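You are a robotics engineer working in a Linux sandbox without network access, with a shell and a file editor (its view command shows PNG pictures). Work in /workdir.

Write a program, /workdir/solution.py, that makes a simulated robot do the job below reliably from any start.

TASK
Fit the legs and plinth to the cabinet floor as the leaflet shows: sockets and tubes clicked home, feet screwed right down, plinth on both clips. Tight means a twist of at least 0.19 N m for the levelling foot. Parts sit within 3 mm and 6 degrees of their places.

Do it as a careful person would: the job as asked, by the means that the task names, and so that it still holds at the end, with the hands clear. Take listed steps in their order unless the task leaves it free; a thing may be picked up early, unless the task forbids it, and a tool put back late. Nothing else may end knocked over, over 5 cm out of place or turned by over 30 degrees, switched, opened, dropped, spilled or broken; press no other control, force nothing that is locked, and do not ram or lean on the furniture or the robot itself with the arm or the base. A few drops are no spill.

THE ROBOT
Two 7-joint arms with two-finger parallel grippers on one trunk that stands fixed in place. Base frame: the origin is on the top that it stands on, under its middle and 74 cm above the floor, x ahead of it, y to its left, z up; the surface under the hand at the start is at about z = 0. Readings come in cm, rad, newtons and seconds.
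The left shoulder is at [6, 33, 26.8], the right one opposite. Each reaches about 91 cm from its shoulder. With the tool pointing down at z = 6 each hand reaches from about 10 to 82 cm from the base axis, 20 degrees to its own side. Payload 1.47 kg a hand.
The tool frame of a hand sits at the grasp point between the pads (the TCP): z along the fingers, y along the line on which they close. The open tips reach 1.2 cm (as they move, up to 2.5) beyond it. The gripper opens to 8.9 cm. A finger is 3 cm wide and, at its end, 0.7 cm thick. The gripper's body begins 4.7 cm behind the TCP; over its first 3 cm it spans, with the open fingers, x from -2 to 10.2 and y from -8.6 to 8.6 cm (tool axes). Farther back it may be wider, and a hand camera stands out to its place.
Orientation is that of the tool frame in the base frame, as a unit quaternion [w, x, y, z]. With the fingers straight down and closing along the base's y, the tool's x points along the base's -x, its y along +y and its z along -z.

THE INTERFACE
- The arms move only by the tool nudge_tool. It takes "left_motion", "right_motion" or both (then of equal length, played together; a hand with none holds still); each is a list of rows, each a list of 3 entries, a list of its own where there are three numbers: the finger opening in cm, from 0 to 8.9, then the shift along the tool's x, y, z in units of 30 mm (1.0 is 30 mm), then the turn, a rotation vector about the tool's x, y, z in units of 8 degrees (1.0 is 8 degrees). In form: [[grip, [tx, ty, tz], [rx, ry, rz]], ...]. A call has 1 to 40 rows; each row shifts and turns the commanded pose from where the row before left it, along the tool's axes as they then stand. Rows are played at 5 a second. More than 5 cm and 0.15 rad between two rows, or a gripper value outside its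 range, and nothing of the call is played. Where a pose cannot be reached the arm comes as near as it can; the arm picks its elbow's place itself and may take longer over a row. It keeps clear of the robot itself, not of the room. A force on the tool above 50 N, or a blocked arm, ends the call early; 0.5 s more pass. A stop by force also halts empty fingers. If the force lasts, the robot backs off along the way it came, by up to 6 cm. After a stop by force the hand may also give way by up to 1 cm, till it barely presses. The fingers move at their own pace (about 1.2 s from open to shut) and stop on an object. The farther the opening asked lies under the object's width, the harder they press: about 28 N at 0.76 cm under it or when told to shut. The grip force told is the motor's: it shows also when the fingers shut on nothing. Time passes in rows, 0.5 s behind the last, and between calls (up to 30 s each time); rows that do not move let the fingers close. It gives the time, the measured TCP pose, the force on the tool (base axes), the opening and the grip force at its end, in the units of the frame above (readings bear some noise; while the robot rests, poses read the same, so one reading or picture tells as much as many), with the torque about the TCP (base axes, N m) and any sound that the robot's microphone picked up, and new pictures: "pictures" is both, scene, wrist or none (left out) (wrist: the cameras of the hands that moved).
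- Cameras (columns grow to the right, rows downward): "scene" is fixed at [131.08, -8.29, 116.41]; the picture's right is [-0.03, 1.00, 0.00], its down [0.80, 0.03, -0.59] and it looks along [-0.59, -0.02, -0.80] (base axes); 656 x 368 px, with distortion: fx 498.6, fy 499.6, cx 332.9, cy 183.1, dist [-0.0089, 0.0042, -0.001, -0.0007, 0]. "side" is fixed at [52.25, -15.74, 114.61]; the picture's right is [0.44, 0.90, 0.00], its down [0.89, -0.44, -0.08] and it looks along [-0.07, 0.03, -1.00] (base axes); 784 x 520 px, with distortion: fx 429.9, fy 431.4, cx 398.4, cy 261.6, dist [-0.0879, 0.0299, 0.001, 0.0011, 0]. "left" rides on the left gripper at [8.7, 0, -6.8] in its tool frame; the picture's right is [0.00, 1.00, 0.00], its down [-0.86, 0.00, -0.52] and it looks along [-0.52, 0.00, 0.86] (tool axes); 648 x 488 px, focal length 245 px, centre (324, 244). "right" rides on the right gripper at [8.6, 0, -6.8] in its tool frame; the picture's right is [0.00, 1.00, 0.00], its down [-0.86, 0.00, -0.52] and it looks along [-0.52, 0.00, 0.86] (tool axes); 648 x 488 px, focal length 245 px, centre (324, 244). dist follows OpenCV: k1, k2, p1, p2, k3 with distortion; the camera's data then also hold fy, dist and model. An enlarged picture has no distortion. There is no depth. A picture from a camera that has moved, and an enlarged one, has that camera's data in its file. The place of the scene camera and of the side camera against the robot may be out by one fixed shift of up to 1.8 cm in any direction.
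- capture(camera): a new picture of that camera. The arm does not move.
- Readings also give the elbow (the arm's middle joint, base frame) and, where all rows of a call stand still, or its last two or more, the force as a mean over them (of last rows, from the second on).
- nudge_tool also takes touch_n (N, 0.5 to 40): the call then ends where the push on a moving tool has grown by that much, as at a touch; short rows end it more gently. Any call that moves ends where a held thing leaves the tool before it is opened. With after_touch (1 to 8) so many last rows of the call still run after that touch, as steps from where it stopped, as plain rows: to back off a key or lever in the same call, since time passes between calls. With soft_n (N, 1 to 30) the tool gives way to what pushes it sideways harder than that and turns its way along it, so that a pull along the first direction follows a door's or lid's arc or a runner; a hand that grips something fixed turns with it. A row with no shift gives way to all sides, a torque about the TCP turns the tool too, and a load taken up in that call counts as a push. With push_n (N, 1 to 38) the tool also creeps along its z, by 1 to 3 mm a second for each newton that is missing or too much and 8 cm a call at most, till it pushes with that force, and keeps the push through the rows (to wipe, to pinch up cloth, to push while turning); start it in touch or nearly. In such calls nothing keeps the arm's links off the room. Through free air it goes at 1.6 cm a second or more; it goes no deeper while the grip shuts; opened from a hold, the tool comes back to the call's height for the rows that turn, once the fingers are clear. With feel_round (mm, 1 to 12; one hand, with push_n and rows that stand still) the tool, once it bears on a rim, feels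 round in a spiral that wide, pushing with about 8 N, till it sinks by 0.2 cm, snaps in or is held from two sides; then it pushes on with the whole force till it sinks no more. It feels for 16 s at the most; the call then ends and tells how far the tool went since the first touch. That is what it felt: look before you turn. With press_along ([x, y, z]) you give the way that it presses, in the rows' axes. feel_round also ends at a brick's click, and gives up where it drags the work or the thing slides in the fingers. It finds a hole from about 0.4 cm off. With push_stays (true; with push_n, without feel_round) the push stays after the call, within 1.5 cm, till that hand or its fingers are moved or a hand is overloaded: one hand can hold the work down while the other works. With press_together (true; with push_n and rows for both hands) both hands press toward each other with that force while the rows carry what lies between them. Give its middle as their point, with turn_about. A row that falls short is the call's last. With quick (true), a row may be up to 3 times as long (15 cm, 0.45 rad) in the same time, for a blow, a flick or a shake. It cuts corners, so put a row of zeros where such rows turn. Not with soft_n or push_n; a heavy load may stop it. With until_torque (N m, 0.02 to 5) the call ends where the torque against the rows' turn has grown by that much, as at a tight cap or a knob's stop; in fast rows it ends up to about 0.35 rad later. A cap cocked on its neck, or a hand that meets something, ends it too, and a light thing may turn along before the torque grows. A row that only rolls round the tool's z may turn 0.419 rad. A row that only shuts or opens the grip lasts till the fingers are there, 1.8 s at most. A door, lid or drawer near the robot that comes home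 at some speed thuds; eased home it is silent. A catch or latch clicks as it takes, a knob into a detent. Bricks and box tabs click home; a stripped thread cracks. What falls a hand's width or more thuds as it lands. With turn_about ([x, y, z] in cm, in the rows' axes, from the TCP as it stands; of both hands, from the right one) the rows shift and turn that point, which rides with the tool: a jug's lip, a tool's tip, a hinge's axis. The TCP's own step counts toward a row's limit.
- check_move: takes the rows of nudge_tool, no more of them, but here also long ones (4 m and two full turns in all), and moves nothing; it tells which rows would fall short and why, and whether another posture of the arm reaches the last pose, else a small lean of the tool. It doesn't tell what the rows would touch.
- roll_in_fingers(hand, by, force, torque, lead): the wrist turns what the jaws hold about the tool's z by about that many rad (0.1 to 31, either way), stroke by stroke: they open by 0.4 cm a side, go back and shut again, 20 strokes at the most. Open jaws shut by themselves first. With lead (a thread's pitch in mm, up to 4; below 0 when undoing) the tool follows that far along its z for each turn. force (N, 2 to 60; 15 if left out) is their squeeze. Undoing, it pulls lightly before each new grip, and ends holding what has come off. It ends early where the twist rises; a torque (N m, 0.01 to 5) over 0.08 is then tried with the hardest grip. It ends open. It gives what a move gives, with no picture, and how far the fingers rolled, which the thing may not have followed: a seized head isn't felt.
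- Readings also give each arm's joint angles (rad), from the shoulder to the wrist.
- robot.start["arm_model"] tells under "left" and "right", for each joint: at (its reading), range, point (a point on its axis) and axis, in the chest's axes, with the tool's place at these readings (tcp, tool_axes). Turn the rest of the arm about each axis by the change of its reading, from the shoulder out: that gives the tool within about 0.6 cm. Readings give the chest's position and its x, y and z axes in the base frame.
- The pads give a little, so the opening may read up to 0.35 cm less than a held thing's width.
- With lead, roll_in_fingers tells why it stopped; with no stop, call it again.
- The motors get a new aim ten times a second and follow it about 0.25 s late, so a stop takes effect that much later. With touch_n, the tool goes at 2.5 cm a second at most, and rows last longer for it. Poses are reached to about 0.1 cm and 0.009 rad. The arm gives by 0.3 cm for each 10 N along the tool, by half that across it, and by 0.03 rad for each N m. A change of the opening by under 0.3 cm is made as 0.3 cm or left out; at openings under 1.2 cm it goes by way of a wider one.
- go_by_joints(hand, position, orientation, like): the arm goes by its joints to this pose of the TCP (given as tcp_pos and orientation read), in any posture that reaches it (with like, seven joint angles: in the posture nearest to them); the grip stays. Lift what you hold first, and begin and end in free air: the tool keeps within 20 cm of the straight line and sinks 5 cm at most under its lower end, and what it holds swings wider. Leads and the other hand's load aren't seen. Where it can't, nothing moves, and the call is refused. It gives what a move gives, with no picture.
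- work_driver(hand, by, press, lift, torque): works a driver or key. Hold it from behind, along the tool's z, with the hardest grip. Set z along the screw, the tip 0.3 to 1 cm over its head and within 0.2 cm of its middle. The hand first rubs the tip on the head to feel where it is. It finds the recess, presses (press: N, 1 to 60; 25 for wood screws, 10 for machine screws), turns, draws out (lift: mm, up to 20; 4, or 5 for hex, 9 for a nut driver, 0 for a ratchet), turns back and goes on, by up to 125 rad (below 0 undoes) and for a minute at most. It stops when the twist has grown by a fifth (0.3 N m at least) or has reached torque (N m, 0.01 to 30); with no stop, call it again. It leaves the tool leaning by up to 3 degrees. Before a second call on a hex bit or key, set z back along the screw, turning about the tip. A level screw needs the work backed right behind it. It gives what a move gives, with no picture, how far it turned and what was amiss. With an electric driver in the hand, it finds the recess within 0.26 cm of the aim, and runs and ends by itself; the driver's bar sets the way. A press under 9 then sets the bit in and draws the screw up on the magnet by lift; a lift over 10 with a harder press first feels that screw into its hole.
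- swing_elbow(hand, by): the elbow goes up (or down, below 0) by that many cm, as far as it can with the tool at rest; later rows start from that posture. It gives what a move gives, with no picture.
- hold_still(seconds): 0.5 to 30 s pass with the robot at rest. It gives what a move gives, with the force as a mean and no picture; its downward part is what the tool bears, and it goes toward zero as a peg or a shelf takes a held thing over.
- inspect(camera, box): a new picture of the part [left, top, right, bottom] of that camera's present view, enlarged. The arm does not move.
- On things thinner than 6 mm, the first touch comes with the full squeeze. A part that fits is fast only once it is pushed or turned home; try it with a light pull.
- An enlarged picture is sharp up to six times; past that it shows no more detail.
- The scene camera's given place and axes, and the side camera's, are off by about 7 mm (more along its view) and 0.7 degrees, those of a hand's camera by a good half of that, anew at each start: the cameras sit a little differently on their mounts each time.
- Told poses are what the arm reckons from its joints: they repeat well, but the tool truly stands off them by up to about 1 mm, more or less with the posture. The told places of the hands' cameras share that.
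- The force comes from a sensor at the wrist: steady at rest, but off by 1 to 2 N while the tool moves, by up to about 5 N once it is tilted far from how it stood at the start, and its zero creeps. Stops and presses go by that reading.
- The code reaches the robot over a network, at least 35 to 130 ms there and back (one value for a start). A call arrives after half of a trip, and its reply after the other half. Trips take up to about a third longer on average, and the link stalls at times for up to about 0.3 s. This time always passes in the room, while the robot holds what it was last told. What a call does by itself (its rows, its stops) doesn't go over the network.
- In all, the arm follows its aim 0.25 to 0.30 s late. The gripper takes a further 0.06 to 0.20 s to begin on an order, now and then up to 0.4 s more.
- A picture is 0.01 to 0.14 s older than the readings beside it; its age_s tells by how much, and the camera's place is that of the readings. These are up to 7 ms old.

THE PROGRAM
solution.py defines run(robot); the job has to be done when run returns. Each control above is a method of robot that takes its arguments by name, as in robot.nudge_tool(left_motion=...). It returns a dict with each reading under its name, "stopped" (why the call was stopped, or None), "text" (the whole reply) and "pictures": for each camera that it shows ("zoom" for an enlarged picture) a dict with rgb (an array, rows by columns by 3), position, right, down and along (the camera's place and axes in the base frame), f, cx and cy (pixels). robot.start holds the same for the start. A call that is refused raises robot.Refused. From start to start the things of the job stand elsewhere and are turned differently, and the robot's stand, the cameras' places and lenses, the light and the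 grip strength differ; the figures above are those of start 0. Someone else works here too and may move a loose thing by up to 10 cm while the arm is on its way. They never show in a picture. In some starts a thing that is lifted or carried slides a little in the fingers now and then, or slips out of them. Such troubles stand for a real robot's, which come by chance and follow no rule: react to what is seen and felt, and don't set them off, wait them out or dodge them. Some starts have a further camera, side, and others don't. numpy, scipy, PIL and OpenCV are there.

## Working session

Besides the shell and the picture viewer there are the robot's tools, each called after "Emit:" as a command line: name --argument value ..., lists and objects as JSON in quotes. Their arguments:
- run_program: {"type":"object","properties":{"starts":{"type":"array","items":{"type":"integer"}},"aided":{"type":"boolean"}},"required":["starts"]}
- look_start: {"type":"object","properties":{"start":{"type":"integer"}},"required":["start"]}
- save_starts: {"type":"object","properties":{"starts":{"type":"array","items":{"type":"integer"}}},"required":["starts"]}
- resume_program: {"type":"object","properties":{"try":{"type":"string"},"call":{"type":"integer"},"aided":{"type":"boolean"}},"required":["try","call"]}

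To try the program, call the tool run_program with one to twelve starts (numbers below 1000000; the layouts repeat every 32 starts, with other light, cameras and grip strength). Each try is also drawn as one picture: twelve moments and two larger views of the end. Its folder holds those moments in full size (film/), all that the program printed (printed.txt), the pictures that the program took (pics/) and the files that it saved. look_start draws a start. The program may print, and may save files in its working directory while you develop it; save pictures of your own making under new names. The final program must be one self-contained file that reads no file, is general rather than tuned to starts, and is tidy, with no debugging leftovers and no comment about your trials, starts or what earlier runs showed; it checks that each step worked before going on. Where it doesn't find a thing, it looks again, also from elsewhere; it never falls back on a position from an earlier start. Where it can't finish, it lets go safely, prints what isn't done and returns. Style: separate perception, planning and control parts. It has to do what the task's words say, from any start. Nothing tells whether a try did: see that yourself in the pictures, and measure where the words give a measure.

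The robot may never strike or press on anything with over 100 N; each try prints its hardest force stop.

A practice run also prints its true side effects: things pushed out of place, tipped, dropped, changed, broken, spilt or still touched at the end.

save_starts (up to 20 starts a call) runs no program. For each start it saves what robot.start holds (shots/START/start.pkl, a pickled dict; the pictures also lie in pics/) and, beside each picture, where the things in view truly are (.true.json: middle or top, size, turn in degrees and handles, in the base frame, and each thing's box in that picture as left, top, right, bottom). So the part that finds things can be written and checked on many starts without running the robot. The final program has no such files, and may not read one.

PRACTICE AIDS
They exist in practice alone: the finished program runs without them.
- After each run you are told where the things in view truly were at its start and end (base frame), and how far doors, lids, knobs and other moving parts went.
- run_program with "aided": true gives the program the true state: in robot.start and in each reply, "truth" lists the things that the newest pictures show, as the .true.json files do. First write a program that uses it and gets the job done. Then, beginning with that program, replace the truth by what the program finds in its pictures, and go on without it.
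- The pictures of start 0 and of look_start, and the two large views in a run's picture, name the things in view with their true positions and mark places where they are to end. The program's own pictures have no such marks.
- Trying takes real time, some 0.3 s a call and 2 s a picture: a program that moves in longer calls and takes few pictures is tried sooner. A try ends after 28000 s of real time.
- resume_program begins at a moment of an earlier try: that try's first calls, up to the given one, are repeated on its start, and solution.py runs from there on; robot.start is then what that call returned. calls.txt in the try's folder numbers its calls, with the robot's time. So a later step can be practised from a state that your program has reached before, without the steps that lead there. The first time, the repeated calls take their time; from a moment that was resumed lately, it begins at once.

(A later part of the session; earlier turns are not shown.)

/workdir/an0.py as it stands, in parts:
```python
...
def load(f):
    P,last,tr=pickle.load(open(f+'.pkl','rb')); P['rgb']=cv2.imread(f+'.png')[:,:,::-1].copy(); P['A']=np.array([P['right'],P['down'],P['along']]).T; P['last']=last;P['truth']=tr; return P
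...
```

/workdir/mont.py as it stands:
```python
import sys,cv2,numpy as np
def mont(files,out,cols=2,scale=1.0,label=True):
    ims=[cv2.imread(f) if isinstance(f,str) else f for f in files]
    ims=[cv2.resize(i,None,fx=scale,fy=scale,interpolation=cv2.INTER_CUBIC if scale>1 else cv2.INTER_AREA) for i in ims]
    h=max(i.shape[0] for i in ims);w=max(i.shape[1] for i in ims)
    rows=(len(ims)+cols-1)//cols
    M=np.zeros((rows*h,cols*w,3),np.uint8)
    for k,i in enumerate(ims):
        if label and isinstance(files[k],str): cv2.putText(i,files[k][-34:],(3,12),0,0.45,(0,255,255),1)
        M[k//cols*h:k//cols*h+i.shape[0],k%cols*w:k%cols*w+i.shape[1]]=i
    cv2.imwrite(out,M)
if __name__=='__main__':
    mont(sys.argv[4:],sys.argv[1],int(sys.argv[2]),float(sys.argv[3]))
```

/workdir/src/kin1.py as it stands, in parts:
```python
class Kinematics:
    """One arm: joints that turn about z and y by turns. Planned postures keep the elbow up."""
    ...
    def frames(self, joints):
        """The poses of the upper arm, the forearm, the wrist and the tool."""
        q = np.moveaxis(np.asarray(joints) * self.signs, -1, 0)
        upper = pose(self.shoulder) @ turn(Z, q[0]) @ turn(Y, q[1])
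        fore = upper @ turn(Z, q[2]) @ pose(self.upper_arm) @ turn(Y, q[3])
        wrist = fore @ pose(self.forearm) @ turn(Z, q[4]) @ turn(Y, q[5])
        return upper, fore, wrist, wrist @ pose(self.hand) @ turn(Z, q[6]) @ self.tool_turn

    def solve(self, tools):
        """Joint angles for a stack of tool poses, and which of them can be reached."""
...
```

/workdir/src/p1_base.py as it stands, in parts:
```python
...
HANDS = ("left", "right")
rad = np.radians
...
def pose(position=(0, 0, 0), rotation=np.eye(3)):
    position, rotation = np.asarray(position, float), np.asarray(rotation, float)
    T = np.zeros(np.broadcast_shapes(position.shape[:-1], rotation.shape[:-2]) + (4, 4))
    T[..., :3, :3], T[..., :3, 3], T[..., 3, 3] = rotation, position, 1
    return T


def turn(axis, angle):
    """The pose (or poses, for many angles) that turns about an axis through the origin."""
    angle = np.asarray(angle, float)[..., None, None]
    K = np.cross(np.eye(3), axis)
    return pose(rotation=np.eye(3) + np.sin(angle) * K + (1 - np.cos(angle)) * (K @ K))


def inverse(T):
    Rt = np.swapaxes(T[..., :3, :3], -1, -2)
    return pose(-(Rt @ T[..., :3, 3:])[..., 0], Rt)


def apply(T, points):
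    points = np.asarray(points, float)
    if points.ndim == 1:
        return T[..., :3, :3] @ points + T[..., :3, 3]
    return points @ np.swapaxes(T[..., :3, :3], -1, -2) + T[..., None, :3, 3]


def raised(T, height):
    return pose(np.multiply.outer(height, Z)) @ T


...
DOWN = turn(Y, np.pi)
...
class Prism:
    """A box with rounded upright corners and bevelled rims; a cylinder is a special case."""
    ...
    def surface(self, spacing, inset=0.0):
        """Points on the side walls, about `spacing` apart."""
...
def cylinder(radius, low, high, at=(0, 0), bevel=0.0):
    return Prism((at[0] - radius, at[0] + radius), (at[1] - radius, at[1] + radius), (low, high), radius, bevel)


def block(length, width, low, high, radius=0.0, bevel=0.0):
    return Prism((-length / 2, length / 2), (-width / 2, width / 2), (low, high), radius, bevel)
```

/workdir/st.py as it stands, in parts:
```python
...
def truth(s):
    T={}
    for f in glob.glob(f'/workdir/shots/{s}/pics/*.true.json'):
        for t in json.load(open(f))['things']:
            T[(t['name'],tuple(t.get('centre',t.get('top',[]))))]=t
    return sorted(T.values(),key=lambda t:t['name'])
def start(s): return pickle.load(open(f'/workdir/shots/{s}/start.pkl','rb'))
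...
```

View /workdir/tmp/m.png

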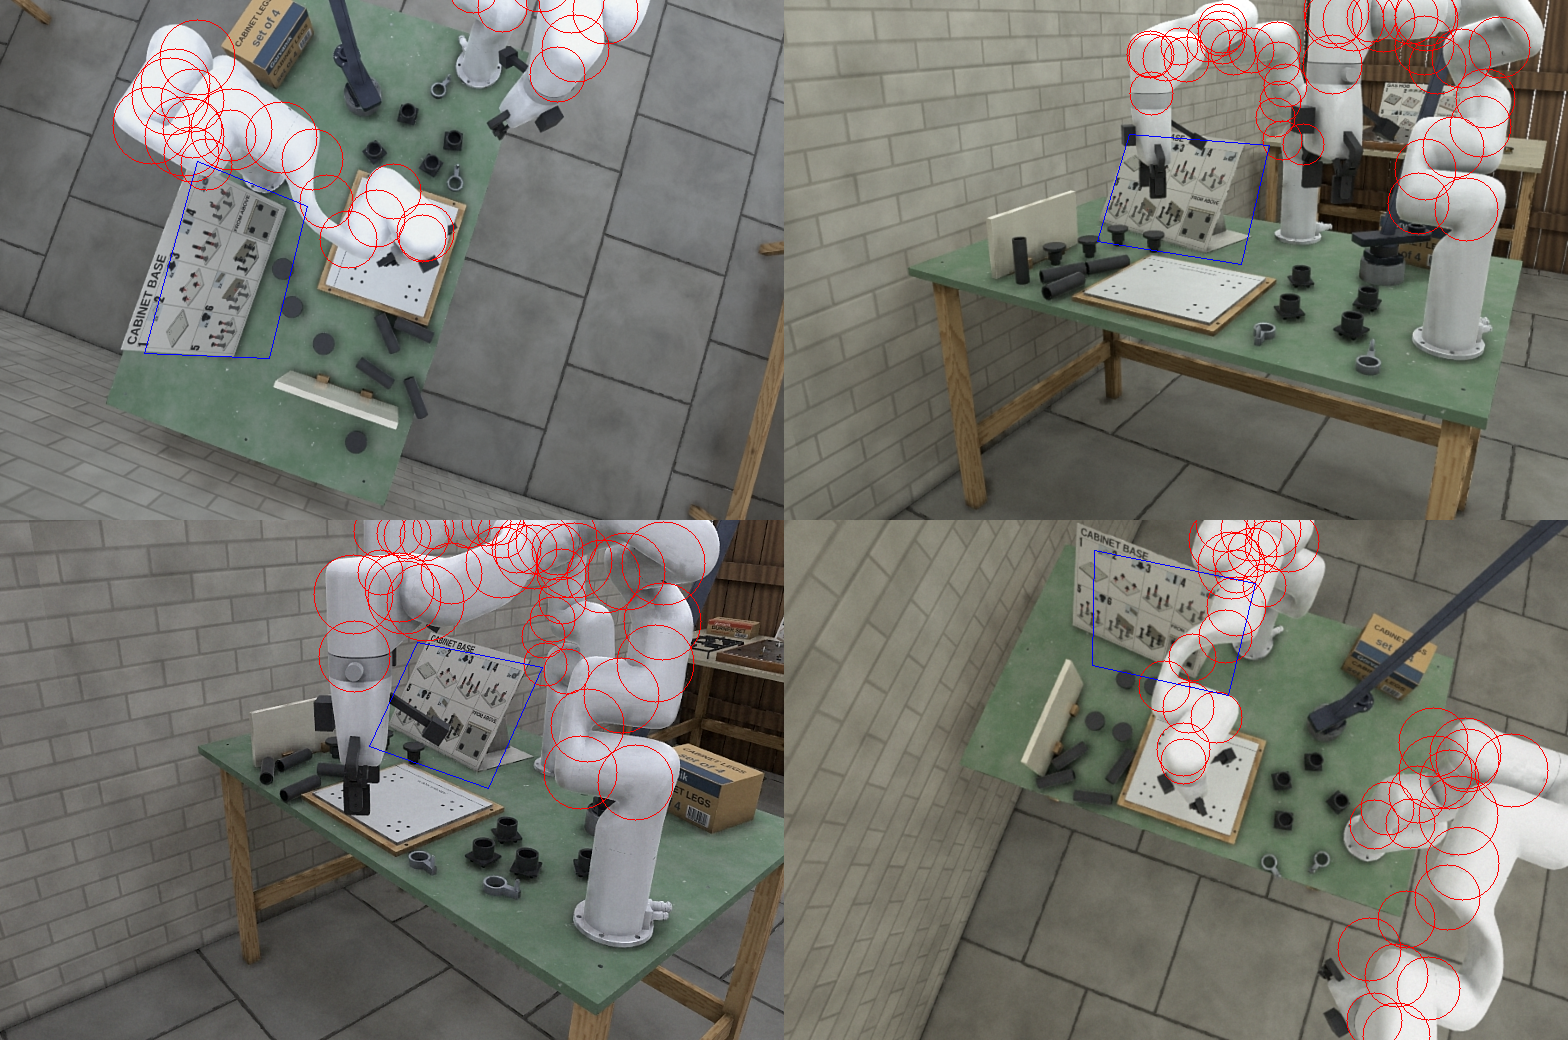

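```bash
cd /workdir; cat >> src/p1_base.py <<'E'

@dataclass(frozen=True, eq=False)
class Shape:
    """A kind of thing. Its z axis is upright once it is fitted, with z = 0 at its lowest point."""
    name: str
    pieces: tuple
    width: float = 0.0      # between the fingers
    holds: tuple = ()       # (height on the axis, distance from the fingertips) of the pinch
    symmetry: int = 1       # equal turns about z; 0 for a round thing
    rests: tuple = (0,)     # the leans, about x and in degrees, in which it can lie
    colour: str = ""

    @cached_property
    def vertices(self):
        return np.vstack([p.vertices for p in self.pieces])

    @cached_property
    def centre(self):
        return (self.vertices.min(axis=0) + self.vertices.max(axis=0)) / 2

    @cached_property
    def reach(self):
        return np.linalg.norm(self.vertices - self.centre, axis=1).max()

    @cached_property
    def skin(self):
        return np.vstack([p.surface(max(1.0, self.reach / 7)) for p in self.pieces])

    def depth(self, points):
        """Signed distance of points (in the shape's own frame) from its surface."""
        nearest = np.full(len(points), np.inf)
        for piece in self.pieces:
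            x, y, z = (np.abs(points - piece.centre) - piece.half + (piece.radius, piece.radius, 0)).T
            side = np.hypot(np.maximum(x, 0), np.maximum(y, 0)) + np.minimum(np.maximum(x, y), 0) - piece.radius
            gap = np.hypot(np.maximum(side, 0), np.maximum(z, 0)) + np.minimum(np.maximum(side, z), 0)
            nearest = np.minimum(nearest, gap)
        return nearest


@dataclass(eq=False)
class Thing:
    shape: Shape
    pose: np.ndarray
    fitted: bool = False

    @property
    def centre(self):
        return apply(self.pose, self.shape.centre)


PANEL_TOP = 1.8
STATIONS = np.array([(10, 6), (-10, 6), (10, -9), (-10, -9)], float)    # the first two face the plinth
PEGS = np.array([(1.4, 1.4), (-1.4, 1.4), (-1.4, -1.4), (1.4, -1.4)])
HOLES = np.c_[(STATIONS[:, None] + PEGS).reshape(-1, 2), np.full(16, PANEL_TOP)]
HOLE_RADIUS = 0.43

SOCKET = Shape("socket", (cylinder(2.0, 1.4, 4.1), block(5, 5, 0.9, 1.4, 0.15, 0.08),
                          *(cylinder(0.4, 0, 0.9, tuple(at), 0.1) for at in PEGS)),
               4.0, ((3.1, 1.4), (3.5, 0.9)), 4, (0, 100, 180), "dark")
TUBE = Shape("tube", (cylinder(1.55, 0, 10.4, bevel=0.04),),
             3.1, ((9.0, 1.3), (8.0, 0.9), (6.8, 0.9), (5.6, 0.9), (8.0, 0.4), (6.8, 0.4)), 0, (0, 90), "dark")
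CLIP = Shape("clip", (cylinder(2.0, 0, 1.6), Prism((-0.5, 0.5), (1.9, 4.8), (0, 1.6), 0.1, 0.05),
                      cylinder(0.35, 1.6, 3.8, (0, 4.2), 0.25)),
             4.0, ((1.3, 0.65), (1.4, 0.3)), 1, (0, 160), "grey")
FOOT = Shape("foot", (cylinder(2.8, 4.1, 4.9, bevel=0.1), cylinder(1.7, 1.4, 4.1), cylinder(1.15, 0, 1.4)),
             5.6, ((4.5, 1.0),), 0, (0, 68, 180), "dark")
PLINTH = Shape("plinth", (block(29.8, 1.6, 0, 14.2), *(cylinder(0.8, 5.0, 6.4, (x, -1.9)) for x in (-10, 10))),
               1.6, ((12.4, 1.8),))
PANEL = Shape("panel", (block(30, 27, 0, PANEL_TOP), block(33.4, 30.4, 0, 1.4)))
LEAFLET = Shape("leaflet", tuple(Prism((-21, 21), (14.5 * k / 8, 19.3), (26.5 * k / 8, 26.5 * (k + 1) / 8))
                                 for k in range(8)))
MAST = Shape("mast", (Prism((-15, 7), (-6.5, 6.5), (0, 14), 5), Prism((-30, 4), (-4.5, 4.5), (0, 110), 3)))
COLUMN = Shape("column", (cylinder(6.8, 0, 33),))

FULL_OPEN = 8.9


def tip_reach(gap):
    """How far the fingertips reach beyond the TCP: the fingers swing on parallel links."""
    return np.sqrt(5.5 ** 2 - (3.55 - (FULL_OPEN - gap) / 2) ** 2) - 3.0


@lru_cache(maxsize=None)
def finger_pieces(gap):
    tip, pieces = tip_reach(gap), []
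    for side in (-1, 1):
        face, pad, back = side * (gap / 2 + np.array([0, 0.7, 1.35]))
        pieces += [Prism((-1.5, 1.5), (face, pad), (tip - 4.1, tip)),
                   Prism((-0.8, 0.8), (pad, back), (tip - 4.3, tip - 0.85))]
    return pieces


def knuckle_balls(gap):
    tip = tip_reach(gap)
    links = [(-0.7, 1.2, -4.7, 1.0), (0.7, 1.2, -4.7, 1.0), (0, 2.4, -6.1, 1.35), (0, 3.3, -7.8, 1.3)]
    return np.array([(x, side * (gap / 2 + y), tip + z, r) for side in (-1, 1) for x, y, z, r in links])


# Balls (x, y, z, radius) that wrap the robot with some room to spare.
PALM_BALLS = np.array(
    [(x, y, -5.9, 1.3) for x in (-1.2, 1.2) for y in (-4.2, -2.1, 0, 2.1, 4.2)]
    + [(0, y, -8.2, 3.0) for y in (-2.8, 0, 2.8)]
    + [(0, -1.8, -12, 3.7), (0, 1.8, -12, 3.7), (0, 0, -16.5, 5.0), (-4, 0, -10, 2.8),
       (4.6, 0, -11.6, 1.8), (6.8, 0, -10, 1.8), (9.3, 0, -8, 2.9)])
UPPER_ARM_BALLS = np.array([(0, -8.5, 10, 5), (0, 0, 13, 6), (0, 0, 21, 6.5)])
FOREARM_BALLS = np.array([(0, -7, 0, 7), (0, 7, 0, 7), (-7.75, 0, 8, 7), (-7.75, 0, 16, 6), (-7.75, 0, 23, 6.5)])
WRIST_BALLS = np.array([(0, -5.5, 0, 5.8), (0, 3.5, 0, 5.8), (-7.6, 0, -3, 6), (-7.6, 0, 3, 5.3)])


@lru_cache(maxsize=None)
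def hand_balls(gap):
    points = np.vstack([p.surface(1.1) for p in finger_pieces(gap)])
    return np.vstack([np.c_[points, np.zeros(len(points))], knuckle_balls(gap), PALM_BALLS])


def carry(T, balls):
    """Balls given in the frame T (or a stack of frames), in the base frame."""
    centres = apply(T, balls[:, :3])
    return np.concatenate([centres, np.broadcast_to(balls[:, 3:], centres.shape[:-1] + (1,))], axis=-1)

E
cat > src/p3_plan.py <<'E'

# ======================================================================================
# Planning
# ======================================================================================

E
cat src/kin1.py >> src/p3_plan.py
cat >> src/p3_plan.py <<'E'

    def balls(self, joints):
        """The balls round the upper arm, the forearm and the wrist."""
        return [carry(T, b) for T, b in zip(self.frames(joints), (UPPER_ARM_BALLS, FOREARM_BALLS, WRIST_BALLS))]


PLENTY = 3.0    # clearances above this are not told apart


def clearance(balls, things):
    """The least gap between sets of balls (..., n, 4) and the things or the table."""
    flat = balls.reshape(-1, 4)
    gaps = np.minimum(flat[:, 2] - flat[:, 3], PLENTY)
    for thing in things:
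        offset = flat[:, :3] - thing.centre
        near = np.flatnonzero(np.einsum("ij,ij->i", offset, offset) < (thing.shape.reach + PLENTY + flat[:, 3]) ** 2)
        depth = thing.shape.depth(apply(inverse(thing.pose), flat[near, :3]))
        gaps[near] = np.minimum(gaps[near], depth - flat[near, 3])
    return gaps.reshape(balls.shape[:-1]).min(axis=-1)


def ball_gap(a, b):
    apart = np.linalg.norm(a[..., :, None, :3] - b[..., None, :, :3], axis=-1)
    return (apart - a[..., :, None, 3] - b[..., None, :, 3]).min(axis=(-1, -2))


class Space:
    """The room that one arm has among the given things and the other arm."""

    def __init__(self, kinematics, things, other_arm):
        self.kinematics, self.things, self.other_arm = kinematics, things, other_arm

    def room_at(self, joints, hand, tools=None):
        """The clearance of the arm and of the balls `hand` (in the tool frame) in these postures."""
        upper, fore, wrist = self.kinematics.balls(joints)
        tools = self.kinematics.frames(joints)[-1] if tools is None else tools
        room = clearance(np.concatenate([upper, fore, wrist, carry(tools, hand)], axis=1), self.things)
        bulk = np.concatenate([wrist, carry(tools, hand[::-4])], axis=1)
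        apart = ball_gap(np.concatenate([upper, fore, bulk], axis=1), self.other_arm) - PLENTY
        return np.minimum.reduce([room, apart, ball_gap(bulk, upper)])

    def check(self, tools, hand):
        """Joint angles and clearance for tool poses of any array shape; out of reach is -PLENTY."""
        flat = tools.reshape(-1, 4, 4)
        joints, reachable = self.kinematics.solve(flat)
        room = np.full(len(flat), -PLENTY)
        if reachable.any():
            room[reachable] = self.room_at(joints[reachable], hand, flat[reachable])
        return joints.reshape(tools.shape[:-2] + (7,)), room.reshape(tools.shape[:-2])

    def swing_is_clear(self, start, goal, hand):
        """Whether the arm can go straight by its joints; near its ends it may be as tight as they are."""
        count = int(np.abs(goal - start).max() / 0.05) + 8
        path = np.linspace(start, goal, count)
        room = self.room_at(path, hand)
        corners = apply(self.kinematics.frames(path)[-1], 5 * np.eye(3))
        gone = [np.linalg.norm(corners - corners[end], axis=2).max(axis=1) for end in (0, -1)]
        needed = np.minimum(room[0] + 0.12 * gone[0], room[-1] + 0.12 * gone[1]) - 0.15
        return bool(np.all(room >= np.minimum(needed, 1.2)))

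    def route(self, start, goal, hand):
        """Postures to pass on the lowest clear way from start to goal, or None."""
        def above(joints):
            tool = self.kinematics.frames(joints)[-1]
            lifted, ok = self.kinematics.solve(raised(tool, np.array([4, 8, 13, 19, 26])))
            folded = [joints - (0, back, 0, 0, 0, 0, 0) for back in (0.25, 0.5) if joints[1] - back > -1.3]
            return [joints] + [q for q in [*lifted[ok], *folded] if self.swing_is_clear(joints, q, hand)]

        if self.swing_is_clear(start, goal, hand):
            return [goal]
        ups, downs = above(start), above(goal)
        for i, j in sorted(itertools.product(range(len(ups)), range(len(downs))), key=lambda n: (max(n), sum(n)))[1:]:
            if self.swing_is_clear(ups[i], downs[j], hand):
                return [ups[i]] * (i > 0) + [downs[j]] * (j > 0) + [goal]
        return None


def viewpoints(space, camera, joints, target, count, span, hand):
    """Up to `count` postures from which the camera sees the target from well spread directions."""
    around, slant, roll = np.meshgrid(rad(np.arange(0, 360, 20)), rad([12, 20, 28]), rad([0, -40, 40, -80, 80, 180]))
    around, slant, roll = around.ravel(), slant.ravel(), roll.ravel()
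    eyes = (pose(target) @ turn(Z, around) @ turn(Y, slant) @ pose(span * Z) @ turn(Z, roll - np.pi / 2)
            @ turn(X, np.pi - rad(10)))
    postures, room = space.check(eyes @ inverse(camera), hand)
    merit = np.where(room > 0.5, -0.05 * np.abs(roll), -np.inf)
    chosen, sights = [], eyes[:, :3, 3] / span
    spread = 0.3 * slant - 0.05 * np.abs(postures - joints).max(axis=1)
    while len(chosen) < count and np.isfinite(merit).any():
        chosen.append(np.argmax(merit + spread))
        merit[chosen[-1]] = -np.inf
        spread = np.linalg.norm(sights[:, None] - sights[chosen], axis=2).min(axis=1)
    tours = [postures[list(order)] for order in itertools.permutations(chosen)]
    return list(min(tours, key=lambda t: np.abs(np.diff(np.vstack([joints, t]), axis=0)).max(axis=1, initial=0).sum()))

E
cat > src/e6.py <<'E'
import pickle
def quaternion(T):
    return [float(v) for v in np.roll(Rotation.from_matrix(T[:3,:3]).as_quat(),1)]
def run(robot):
    S=robot.start; last=dict(S); log=[]
    K={h:Kinematics(S['arm_model'][h],np.array(S['chest position'])) for h in HANDS}
    tool=lambda h: pose(last[h+'_tcp_pos'],Rotation.from_quat(np.roll(last[h+'_orientation'],-1)).as_matrix())
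    campose=lambda P: pose(P['position'],np.array([P['right'],P['down'],P['along']]).T)
    cam={h:inverse(tool(h))@campose(S['pictures'][h]) for h in HANDS}
    J=lambda h: np.array(last[h+'_joint angles'])
    fixed=[Thing(MAST,pose()),Thing(Shape('unknown',(Prism((30,120),(-90,90),(0,27)),)),pose())]
    def space(h):
        o=HANDS[1-HANDS.index(h)]
        return Space(K[h],fixed,np.vstack([*K[o].balls(J(o)),carry(tool(o),hand_balls(8.9)[::-3])]))
    def go(h,q):
        r=space(h).route(J(h),q,hand_balls(8.9))
        if r is None: print('no route',h,q); return False
        for q in r:
            T=K[h].frames(q)[-1]
            try: last.update(robot.go_by_joints(hand=h,position=T[:3,3].tolist(),orientation=quaternion(T),like=q.tolist()))
            except robot.Refused as e: print('refused',h,np.round(J(h),2),np.round(q,2),e); return False
            if np.abs(J(h)-q).max()>.15 or last['stopped'] or 'leant' in last['text']: print('DEV',h,np.round(q,2),np.round(J(h),2),last['stopped'])
        return True
    def pic(h,tag,X=None):
        if X is None: P=robot.capture(camera=h)['pictures'][h]
        else:
            q=apply(inverse(tool(h)@cam[h]),X);P0=S['pictures'][h];uv=q[:,:2]/q[:,2:]*P0['f']+[P0['cx'],P0['cy']]
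            box=np.clip(np.r_[uv.min(0)-14,uv.max(0)+14],0,[648,488]*2).astype(int).tolist()
            P=robot.inspect(camera=h,box=box)['pictures']['zoom']
        log.append((h,tag,P,{k:v for k,v in last.items() if k not in('pictures','text')}))
    b=[t for t in S['truth'] if 'board' in t['name']][0]['centre']
    panel=pose([b[0]-28.85,b[1]+29.1,0])@turn(Z,rad(135))
    park={'left':K['left'].solve((pose([28,52,36])@turn(Z,rad(220))@DOWN)[None])[0][0],'right':K['right'].solve((pose([38,-42,38])@turn(Z,rad(165))@DOWN)[None])[0][0]}
    for h in HANDS:
        d=max(0,33-tool(h)[2,3])
        last.update(robot.nudge_tool(**{h+'_motion':[[8.9,[0,0,-d/9],[0,0,0]]]*3}))
    go('left',park['left'])
    go('right',K['right'].solve((pose([45,-5,40])@turn(Z,rad(50))@DOWN@turn(Y,rad(18)))[None])[0][0]); pic('right','over')
    for h,zones in(('right',[(-25,22,3),(-33,-3,5)]),('left',[(32,3,4)])):
        for q in viewpoints(space(h),cam[h],J(h),apply(panel,[0,-1.5,1.8]),4,42,hand_balls(8.9)):
            if go(h,q):
                pic(h,'cal'); pic(h,'calz',apply(panel,HOLES))
        for x,y,n in zones:
            for q in viewpoints(space(h),cam[h],J(h),apply(panel,[x,y,1.8]),n,42,hand_balls(8.9)):
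                if go(h,q): pic(h,'sur')
        if h=='right': go(h,park[h])
    pickle.dump(log,open('log.pkl','wb')); print(len(log))
E
cat src/p1_base.py src/p3_plan.py src/e6.py > solution.py
cat > fake.py <<'E'
import numpy as np,st,sys,time
exec(open('solution.py').read())
class R:
    class Refused(Exception):pass
    def __init__(s,n): s.start=st.start(n); s.start['truth']=st.truth(n)
    def go_by_joints(s,hand,position,orientation,like):
        print(hand,np.round(position),np.round(like,2)); return {hand+'_tcp_pos':position,hand+'_orientation':orientation,hand+'_joint angles':like}
    def nudge_tool(s,**k): return {}
    def capture(s,camera): return {'pictures':{camera:None}}
    def inspect(s,camera,box): print(box);return {'pictures':{'zoom':None}}
t=time.time();run(R(int(sys.argv[1])));print(time.time()-t)
E
python3 fake.py 4; rm log.pkl
```

```text
left [28. 52. 36.] [-0.71 -0.63 -0.    2.22 -0.    1.55 -0.01]
right [45. -5. 40.] [ 0.66  0.39  0.    1.   -0.07  2.06  2.91]
right [ 47. -13.  33.] [ 0.41 -0.15  0.    1.92  0.1   1.3   2.13]
[225, 94, 424, 275]
right [59. -3. 33.] [0.49 0.7  0.   0.73 0.06 1.82 0.5 ]
[227, 89, 425, 277]
right [50.  7. 33.] [ 0.77  0.6   0.    0.89 -0.07  1.74 -0.64]
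[225, 94, 424, 275]
right [39.  0. 33.] [ 0.85 -0.07  0.    1.84 -0.11  1.33 -1.92]
[240, 91, 422, 276]
right [ 48. -27.  33.] [ 0.2  -0.19  0.    1.96 -0.12  1.39 -1.52]
right [ 60. -37.  33.] [-0.08  0.34 -0.    1.29 -0.01  1.63 -0.08]
right [ 51. -47.  33.] [-0.36  0.04 -0.    1.69  0.1   1.47  1.02]
right [ 68. -34.  33.] [-0.06  0.49 -0.    1.1   0.11  1.5   2.03]
right [ 63. -29.  33.] [0.06 0.24 0.   1.47 0.03 1.31 2.85]
right [ 72. -30.  34.] [0.01 0.54 0.   1.03 0.13 1.36 0.02]
right [ 67. -15.  33.] [ 0.37  0.42  0.    1.28 -0.25  1.25 -0.68]
right [ 63. -22.  33.] [ 0.22  0.29  0.    1.4  -0.07  1.35 -2.56]
right [ 38. -42.  38.] [-0.27 -0.47 -0.    2.05 -0.    1.56 -0.01]
left [ 41. -10.  33.] [ 0.94  0.26  0.    1.43 -0.12  1.47 -1.49]
[228, 125, 411, 260]
left [53. -7. 34.] [0.7  0.54 0.   0.97 0.   1.6  0.01]
[255, 106, 405, 274]
left [56.  4. 33.] [0.48 0.45 0.   1.14 0.11 1.6  1.18]
[228, 125, 411, 260]
left [43.  6. 33.] [ 0.6  -0.15  0.    1.93  0.05  1.25  2.68]
[231, 98, 398, 273]
left [21. 27. 33.] [ 0.24 -1.16  0.    2.54  0.11  1.71  2.  ]
left [33. 16. 33.] [ 0.51 -0.46  0.    2.17  0.06  1.54  0.5 ]
left [24.  6. 33.] [ 1.   -0.43  0.    2.14 -0.04  1.54 -0.39]
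left [12. 16. 33.] [ 1.37 -1.09  0.    2.52 -0.12  1.69 -1.79]
29
0.4249868392944336
```

Emit:
run_program --starts '[1,4,7,8,13,17]' --aided true

```text
start 1: the program ran to its end; ended at 71 s after 56 calls; force stops 0; side effects: none; picture: runs/008_start1/film.png
truly, at the start (base frame, cm): plinth clip middle [33.0, 15.0, 1.9], turned 40.0 degrees; plinth clip middle [22.2, 31.1, 1.9], turned -130.0 degrees; plinth board middle [72.8, -36.7, 7.5], turned 45.0 degrees; leg socket middle [26.6, 7.9, 2.1], turned -121.0 degrees; leg tube middle [71.2, -16.6, 5.2], turned 112.0 degrees; levelling foot middle [64.0, -33.1, 2.5], turned -17.0 degrees; leg socket middle [25.7, 22.0, 2.1], turned 78.0 degrees; leg tube middle [79.1, -20.7, 1.5], turned 60.0 degrees; levelling foot middle [40.7, -32.9, 2.5], turned -19.0 degrees; leg socket middle [22.2, 0.2, 2.1], turned -97.0 degrees; leg tube middle [60.7, -19.7, 1.5], turned 21.0 degrees; levelling foot middle [51.9, -27.7, 2.5], turned -60.0 degrees; leg socket middle [15.4, 8.8, 2.1], turned 72.0 degrees; leg tube middle [69.1, -23.4, 5.2], turned 144.0 degrees; levelling foot middle [54.9, -40.9, 2.5], turned 118.0 degrees; cabinet floor panel middle [44.0, -7.6, 0.9], turned 135.0 degrees
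truly, at the end (base frame, cm): plinth clip middle [33.0, 15.0, 1.9], turned 40.0 degrees; plinth clip middle [22.2, 31.1, 1.9], turned -130.0 degrees; plinth board middle [72.8, -36.7, 7.5], turned 45.0 degrees; leg socket middle [26.6, 7.9, 2.1], turned -121.0 degrees; leg tube middle [71.2, -16.6, 5.2], turned 112.0 degrees; levelling foot middle [64.0, -33.1, 2.5], turned -17.0 degrees; leg socket middle [25.7, 22.0, 2.1], turned 78.0 degrees; leg tube middle [79.1, -20.7, 1.5], turned 60.0 degrees; levelling foot middle [40.7, -32.9, 2.5], turned -19.0 degrees; leg socket middle [22.2, 0.2, 2.1], turned -97.0 degrees; leg tube middle [60.7, -19.7, 1.5], turned 21.0 degrees; levelling foot middle [51.9, -27.7, 2.5], turned -60.0 degrees; leg socket middle [15.4, 8.8, 2.1], turned 72.0 degrees; leg tube middle [69.1, -23.4, 5.2], turned 144.0 degrees; levelling foot middle [54.9, -40.9, 2.5], turned 118.0 degrees; cabinet leaflet middle [33.0, -54.9, 13.3], turned 145.0 degrees
29

start 4: the program ran to its end; ended at 65 s after 54 calls; force stops 0; side effects: none; picture: runs/008_start4/film.png
truly, at the start (base frame, cm): plinth clip middle [36.5, 17.9, 1.9], turned 53.0 degrees; plinth clip middle [26.4, 24.2, 1.9], turned 19.0 degrees; plinth board middle [76.3, -33.2, 7.5], turned 45.0 degrees; leg socket middle [30.3, 10.9, 2.1], turned 37.0 degrees; leg tube middle [72.1, -6.2, 1.5], turned 50.0 degrees; levelling foot middle [63.1, -23.2, 2.5], turned 145.0 degrees; leg socket middle [10.2, 14.1, 2.1], turned -124.0 degrees; leg tube middle [84.1, -18.3, 1.5], turned 48.0 degrees; levelling foot middle [55.0, -41.1, 2.5], turned 44.0 degrees; leg socket middle [25.2, 5.8, 2.1], turned -145.0 degrees; leg tube middle [66.4, -16.3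, 1.5], turned -92.0 degrees; levelling foot middle [51.6, -31.8, 2.5], turned 158.0 degrees; leg socket middle [15.9, -8.4, 2.1], turned -132.0 degrees; leg tube middle [72.3, -23.5, 1.5], turned -136.0 degrees; levelling foot middle [65.7, -34.2, 2.5], turned 113.0 degrees; cabinet floor panel middle [47.5, -4.1, 0.9], turned 135.0 degrees
truly, at the end (base frame, cm): plinth clip middle [36.5, 17.9, 1.9], turned 53.0 degrees; plinth clip middle [26.4, 24.2, 1.9], turned 19.0 degrees; plinth board middle [76.3, -33.2, 7.5], turned 45.0 degrees; leg socket middle [30.3, 10.9, 2.1], turned 37.0 degrees; leg tube middle [72.1, -6.2, 1.5], turned 50.0 degrees; levelling foot middle [63.1, -23.2, 2.5], turned 145.0 degrees; leg socket middle [10.2, 14.1, 2.1], turned -124.0 degrees; leg tube middle [84.1, -18.3, 1.5], turned 48.0 degrees; levelling foot middle [55.0, -41.1, 2.5], turned 44.0 degrees; leg socket middle [25.2, 5.8, 2.1], turned -145.0 degrees; leg tube middle [66.4, -16.3, 1.5], turned -92.0 degrees; levelling foot middle [51.6, -31.8, 2.5], turned 158.0 degrees; leg socket middle [15.9, -8.4, 2.1], turned -132.0 degrees; leg tube middle [72.3, -23.5, 1.5], turned -136.0 degrees; levelling foot middle [65.7, -34.2, 2.5], turned 113.0 degrees; cabinet leaflet middle [34.8, -45.6, 13.3], turned 133.0 degrees
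DEV right [-0.36  0.04 -0.    1.69  0.1   1.47  1.02] [-0.19  0.03 -0.17  1.7   0.11  1.47  1.02] None
29

start 7: the program ran to its end; ended at 65 s after 54 calls; force stops 0; side effects: none; picture: runs/008_start7/film.png
truly, at the start (base frame, cm): plinth clip middle [38.2, 24.0, 1.9], turned -165.0 degrees; plinth clip middle [17.0, 36.4, 1.9], turned -147.0 degrees; plinth board middle [76.3, -33.2, 7.5], turned 45.0 degrees; leg socket middle [34.8, 16.6, 2.1], turned 136.0 degrees; leg tube middle [71.6, -7.0, 1.5], turned 54.0 degrees; levelling foot middle [61.0, -20.1, 2.5], turned -83.0 degrees; leg socket middle [25.9, 24.1, 2.1], turned 110.0 degrees; leg tube middle [73.8, -13.0, 1.5], turned -106.0 degrees; levelling foot middle [68.4, -29.5, 2.5], turned 142.0 degrees; leg socket middle [24.2, 3.5, 2.1], turned -74.0 degrees; leg tube middle [65.8, -14.9, 5.2], turned 131.0 degrees; levelling foot middle [46.2, -32.5, 2.5], turned -84.0 degrees; leg socket middle [11.0, 4.8, 2.1], turned 122.0 degrees; leg tube middle [74.9, -23.2, 1.5], turned 176.0 degrees; levelling foot middle [59.2, -39.8, 2.5], turned 60.0 degrees; cabinet floor panel middle [47.5, -4.1, 0.9], turned 135.0 degrees
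truly, at the end (base frame, cm): plinth clip middle [38.2, 24.0, 1.9], turned -165.0 degrees; plinth clip middle [17.0, 36.4, 1.9], turned -147.0 degrees; plinth board middle [76.3, -33.2, 7.5], turned 45.0 degrees; leg socket middle [34.8, 16.6, 2.1], turned 136.0 degrees; leg tube middle [71.6, -7.0, 1.5], turned 54.0 degrees; levelling foot middle [61.0, -20.1, 2.5], turned -83.0 degrees; leg socket middle [25.9, 24.1, 2.1], turned 110.0 degrees; leg tube middle [73.8, -13.0, 1.5], turned -106.0 degrees; levelling foot middle [68.4, -29.5, 2.5], turned 142.0 degrees; leg socket middle [24.2, 3.5, 2.1], turned -74.0 degrees; leg tube middle [65.8, -14.9, 5.2], turned 131.0 degrees; levelling foot middle [46.2, -32.5, 2.5], turned -84.0 degrees; leg socket middle [11.0, 4.8, 2.1], turned 122.0 degrees; leg tube middle [74.9, -23.2, 1.5], turned 176.0 degrees; levelling foot middle [59.2, -39.8, 2.5], turned 60.0 degrees; cabinet leaflet middle [40.0, -51.9, 13.3], turned 138.0 degrees
29

start 8: the program ran to its end; ended at 66 s after 54 calls; force stops 0; side effects: none; picture: runs/008_start8/film.png
truly, at the start (base frame, cm): plinth clip middle [41.8, 21.3, 1.9], turned 48.0 degrees; plinth clip middle [19.8, 25.2, 1.9], turned 100.0 degrees; plinth board middle [76.3, -33.2, 7.5], turned 45.0 degrees; leg socket middle [32.4, 14.4, 2.1], turned 157.0 degrees; leg tube middle [69.8, -8.4, 1.5], turned 54.0 degrees; levelling foot middle [63.8, -22.1, 2.5], turned 113.0 degrees; leg socket middle [27.6, 20.4, 2.1], turned 132.0 degrees; leg tube middle [85.5, -17.5, 1.5], turned 135.0 degrees; levelling foot middle [65.0, -33.5, 2.5], turned -153.0 degrees; leg socket middle [24.1, 5.3, 2.1], turned 27.0 degrees; leg tube middle [69.7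, -14.0, 5.2], turned 139.0 degrees; levelling foot middle [78.3, -14.9, 2.5], turned 45.0 degrees; leg socket middle [18.4, 13.2, 2.1], turned -169.0 degrees; leg tube middle [71.7, -19.9, 5.2], turned 144.0 degrees; levelling foot middle [52.6, -30.9, 2.5], turned -131.0 degrees; cabinet leaflet middle [36.9, -40.9, 13.3], turned 140.0 degrees
truly, at the end (base frame, cm): plinth clip middle [41.8, 21.3, 1.9], turned 48.0 degrees; plinth clip middle [19.8, 25.2, 1.9], turned 100.0 degrees; plinth board middle [76.3, -33.2, 7.5], turned 45.0 degrees; leg socket middle [32.4, 14.4, 2.1], turned 157.0 degrees; leg tube middle [69.8, -8.4, 1.5], turned 54.0 degrees; levelling foot middle [63.8, -22.1, 2.5], turned 113.0 degrees; leg socket middle [27.6, 20.4, 2.1], turned 132.0 degrees; leg tube middle [85.5, -17.5, 1.5], turned 135.0 degrees; levelling foot middle [65.0, -33.5, 2.5], turned -153.0 degrees; leg socket middle [24.1, 5.3, 2.1], turned 27.0 degrees; leg tube middle [69.7, -14.0, 5.2], turned 139.0 degrees; levelling foot middle [78.3, -14.9, 2.5], turned 45.0 degrees; leg socket middle [18.4, 13.2, 2.1], turned -169.0 degrees; leg tube middle [71.7, -19.9, 5.2], turned 144.0 degrees; levelling foot middle [52.6, -30.9, 2.5], turned -131.0 degrees; cabinet leaflet middle [36.9, -40.9, 13.3], turned 140.0 degrees
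29

start 13: the program ran to its end; ended at 66 s after 50 calls; force stops 0; side effects: none; picture: runs/008_start13/film.png
truly, at the start (base frame, cm): plinth clip middle [31.2, 12.6, 1.9], turned 46.0 degrees; plinth clip middle [23.0, 26.5, 1.9], turned 34.0 degrees; plinth board middle [69.3, -40.3, 7.5], turned 45.0 degrees; leg socket middle [24.3, 8.3, 2.1], turned 16.0 degrees; leg tube middle [66.7, -20.8, 1.5], turned 68.0 degrees; levelling foot middle [63.1, -55.3, 2.5], turned 45.0 degrees; leg socket middle [18.2, 20.9, 2.1], turned 133.0 degrees; leg tube middle [73.2, -24.8, 1.5], turned 5.0 degrees; levelling foot middle [55.2, -35.0, 2.5], turned 112.0 degrees; leg socket middle [15.6, -2.0, 2.1], turned 26.0 degrees; leg tube middle [61.1, -24.0, 1.5], turned 86.0 degrees; levelling foot middle [33.8, -31.0, 2.5], turned -146.0 degrees; leg socket middle [11.9, 9.4, 2.1], turned 38.0 degrees; leg tube middle [69.7, -30.8, 1.5], turned 14.0 degrees; levelling foot middle [40.1, -44.8, 2.5], turned -67.0 degrees; cabinet floor panel middle [40.4, -11.2, 0.9], turned 135.0 degrees
truly, at the end (base frame, cm): plinth clip middle [31.2, 12.6, 1.9], turned 46.0 degrees; plinth clip middle [23.0, 26.5, 1.9], turned 34.0 degrees; plinth board middle [69.3, -40.3, 7.5], turned 45.0 degrees; leg socket middle [24.3, 8.3, 2.1], turned 16.0 degrees; leg tube middle [66.7, -20.8, 1.5], turned 68.0 degrees; levelling foot middle [63.1, -55.3, 2.5], turned 45.0 degrees; leg socket middle [18.2, 20.9, 2.1], turned 133.0 degrees; leg tube middle [73.2, -24.8, 1.5], turned 5.0 degrees; levelling foot middle [55.2, -35.0, 2.5], turned 112.0 degrees; leg socket middle [15.6, -2.0, 2.1], turned 26.0 degrees; leg tube middle [61.1, -24.0, 1.5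], turned 86.0 degrees; levelling foot middle [33.8, -31.0, 2.5], turned -146.0 degrees; leg socket middle [11.9, 9.4, 2.1], turned 38.0 degrees; leg tube middle [69.7, -30.8, 1.5], turned 14.0 degrees; levelling foot middle [40.1, -44.8, 2.5], turned -67.0 degrees; cabinet leaflet middle [27.6, -58.0, 13.3], turned 145.0 degrees
DEV right [-0.56 -0.07 -0.    1.81  0.09  1.49  0.82] [-0.34 -0.07 -0.21  1.8   0.08  1.49  0.84] None
no route left [ 1.32850993 -0.63507359  0.          2.27593974  0.01352982  1.4890288
 -0.76575942]
no route left [ 1.01964036 -0.33767188  0.          2.06508184  0.03997047  1.52936789
  0.31889894]
27

start 17: the program ran to its end; ended at 66 s after 50 calls; force stops 0; side effects: none; picture: runs/008_start17/film.png
truly, at the start (base frame, cm): plinth clip middle [30.2, 15.7, 1.9], turned 52.0 degrees; plinth clip middle [20.7, 26.3, 1.9], turned -19.0 degrees; plinth board middle [69.3, -40.3, 7.5], turned 45.0 degrees; leg socket middle [24.2, 6.3, 2.1], turned -156.0 degrees; leg tube middle [65.2, -17.2, 1.5], turned -158.0 degrees; levelling foot middle [53.4, -31.0, 2.5], turned 44.0 degrees; leg socket middle [14.1, 20.9, 2.1], turned 43.0 degrees; leg tube middle [66.0, -26.7, 1.5], turned -132.0 degrees; levelling foot middle [36.9, -37.7, 2.5], turned -45.0 degrees; leg socket middle [11.6, -7.9, 2.1], turned -122.0 degrees; leg tube middle [57.8, -20.1, 5.2], turned 78.0 degrees; levelling foot middle [45.0, -41.3, 2.5], turned -174.0 degrees; leg socket middle [8.5, 9.7, 2.1], turned 179.0 degrees; leg tube middle [69.9, -31.5, 1.5], turned -129.0 degrees; levelling foot middle [57.7, -40.6, 2.5], turned -169.0 degrees; cabinet floor panel middle [40.4, -11.2, 0.9], turned 135.0 degrees
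truly, at the end (base frame, cm): plinth clip middle [30.2, 15.7, 1.9], turned 52.0 degrees; plinth clip middle [20.7, 26.3, 1.9], turned -19.0 degrees; plinth board middle [69.3, -40.3, 7.5], turned 45.0 degrees; leg socket middle [24.2, 6.3, 2.1], turned -156.0 degrees; leg tube middle [65.2, -17.2, 1.5], turned -158.0 degrees; levelling foot middle [53.4, -31.0, 2.5], turned 44.0 degrees; leg socket middle [14.1, 20.9, 2.1], turned 43.0 degrees; leg tube middle [66.0, -26.7, 1.5], turned -132.0 degrees; levelling foot middle [36.9, -37.7, 2.5], turned -45.0 degrees; leg socket middle [11.6, -7.9, 2.1], turned -122.0 degrees; leg tube middle [57.8, -20.1, 5.2], turned 78.0 degrees; levelling foot middle [45.0, -41.3, 2.5], turned -174.0 degrees; leg socket middle [8.5, 9.7, 2.1], turned 179.0 degrees; leg tube middle [69.9, -31.5, 1.5], turned -129.0 degrees; levelling foot middle [57.7, -40.6, 2.5], turned -169.0 degrees; cabinet leaflet middle [29.0, -56.8, 13.3], turned 150.0 degrees
DEV right [-0.56 -0.07 -0.    1.81  0.09  1.48  0.82] [-0.34 -0.08 -0.21  1.81  0.07  1.48  0.84] None
no route left [ 1.32959057 -0.63578164  0.          2.27734973  0.0138382   1.48653079
 -0.76662323]
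no route left [ 1.02052523 -0.33819702  0.          2.06625863  0.03864984  1.52756673
  0.31780703]
27
```

```bash
cd /workdir; ls runs
python3 - <<'E'
import pickle,glob,cv2
from mont import mont
ims=[]
for f in sorted(glob.glob('/workdir/runs/*/log.pkl')):
    L=pickle.load(open(f,'rb'))
    ims+=[L[k][2]['rgb'][:,:,::-1].copy() for k in(0 if len(ims)%4 else 14,-3 if len(ims)%4==0 else 10)]
mont(ims,'/workdir/tmp/m.png',4,.75)
E
```

```text
002_start0
003_start0
004_start0
005_start0
006_start0
007_start0
008_start1
008_start13
008_start17
008_start4
008_start7
008_start8
```

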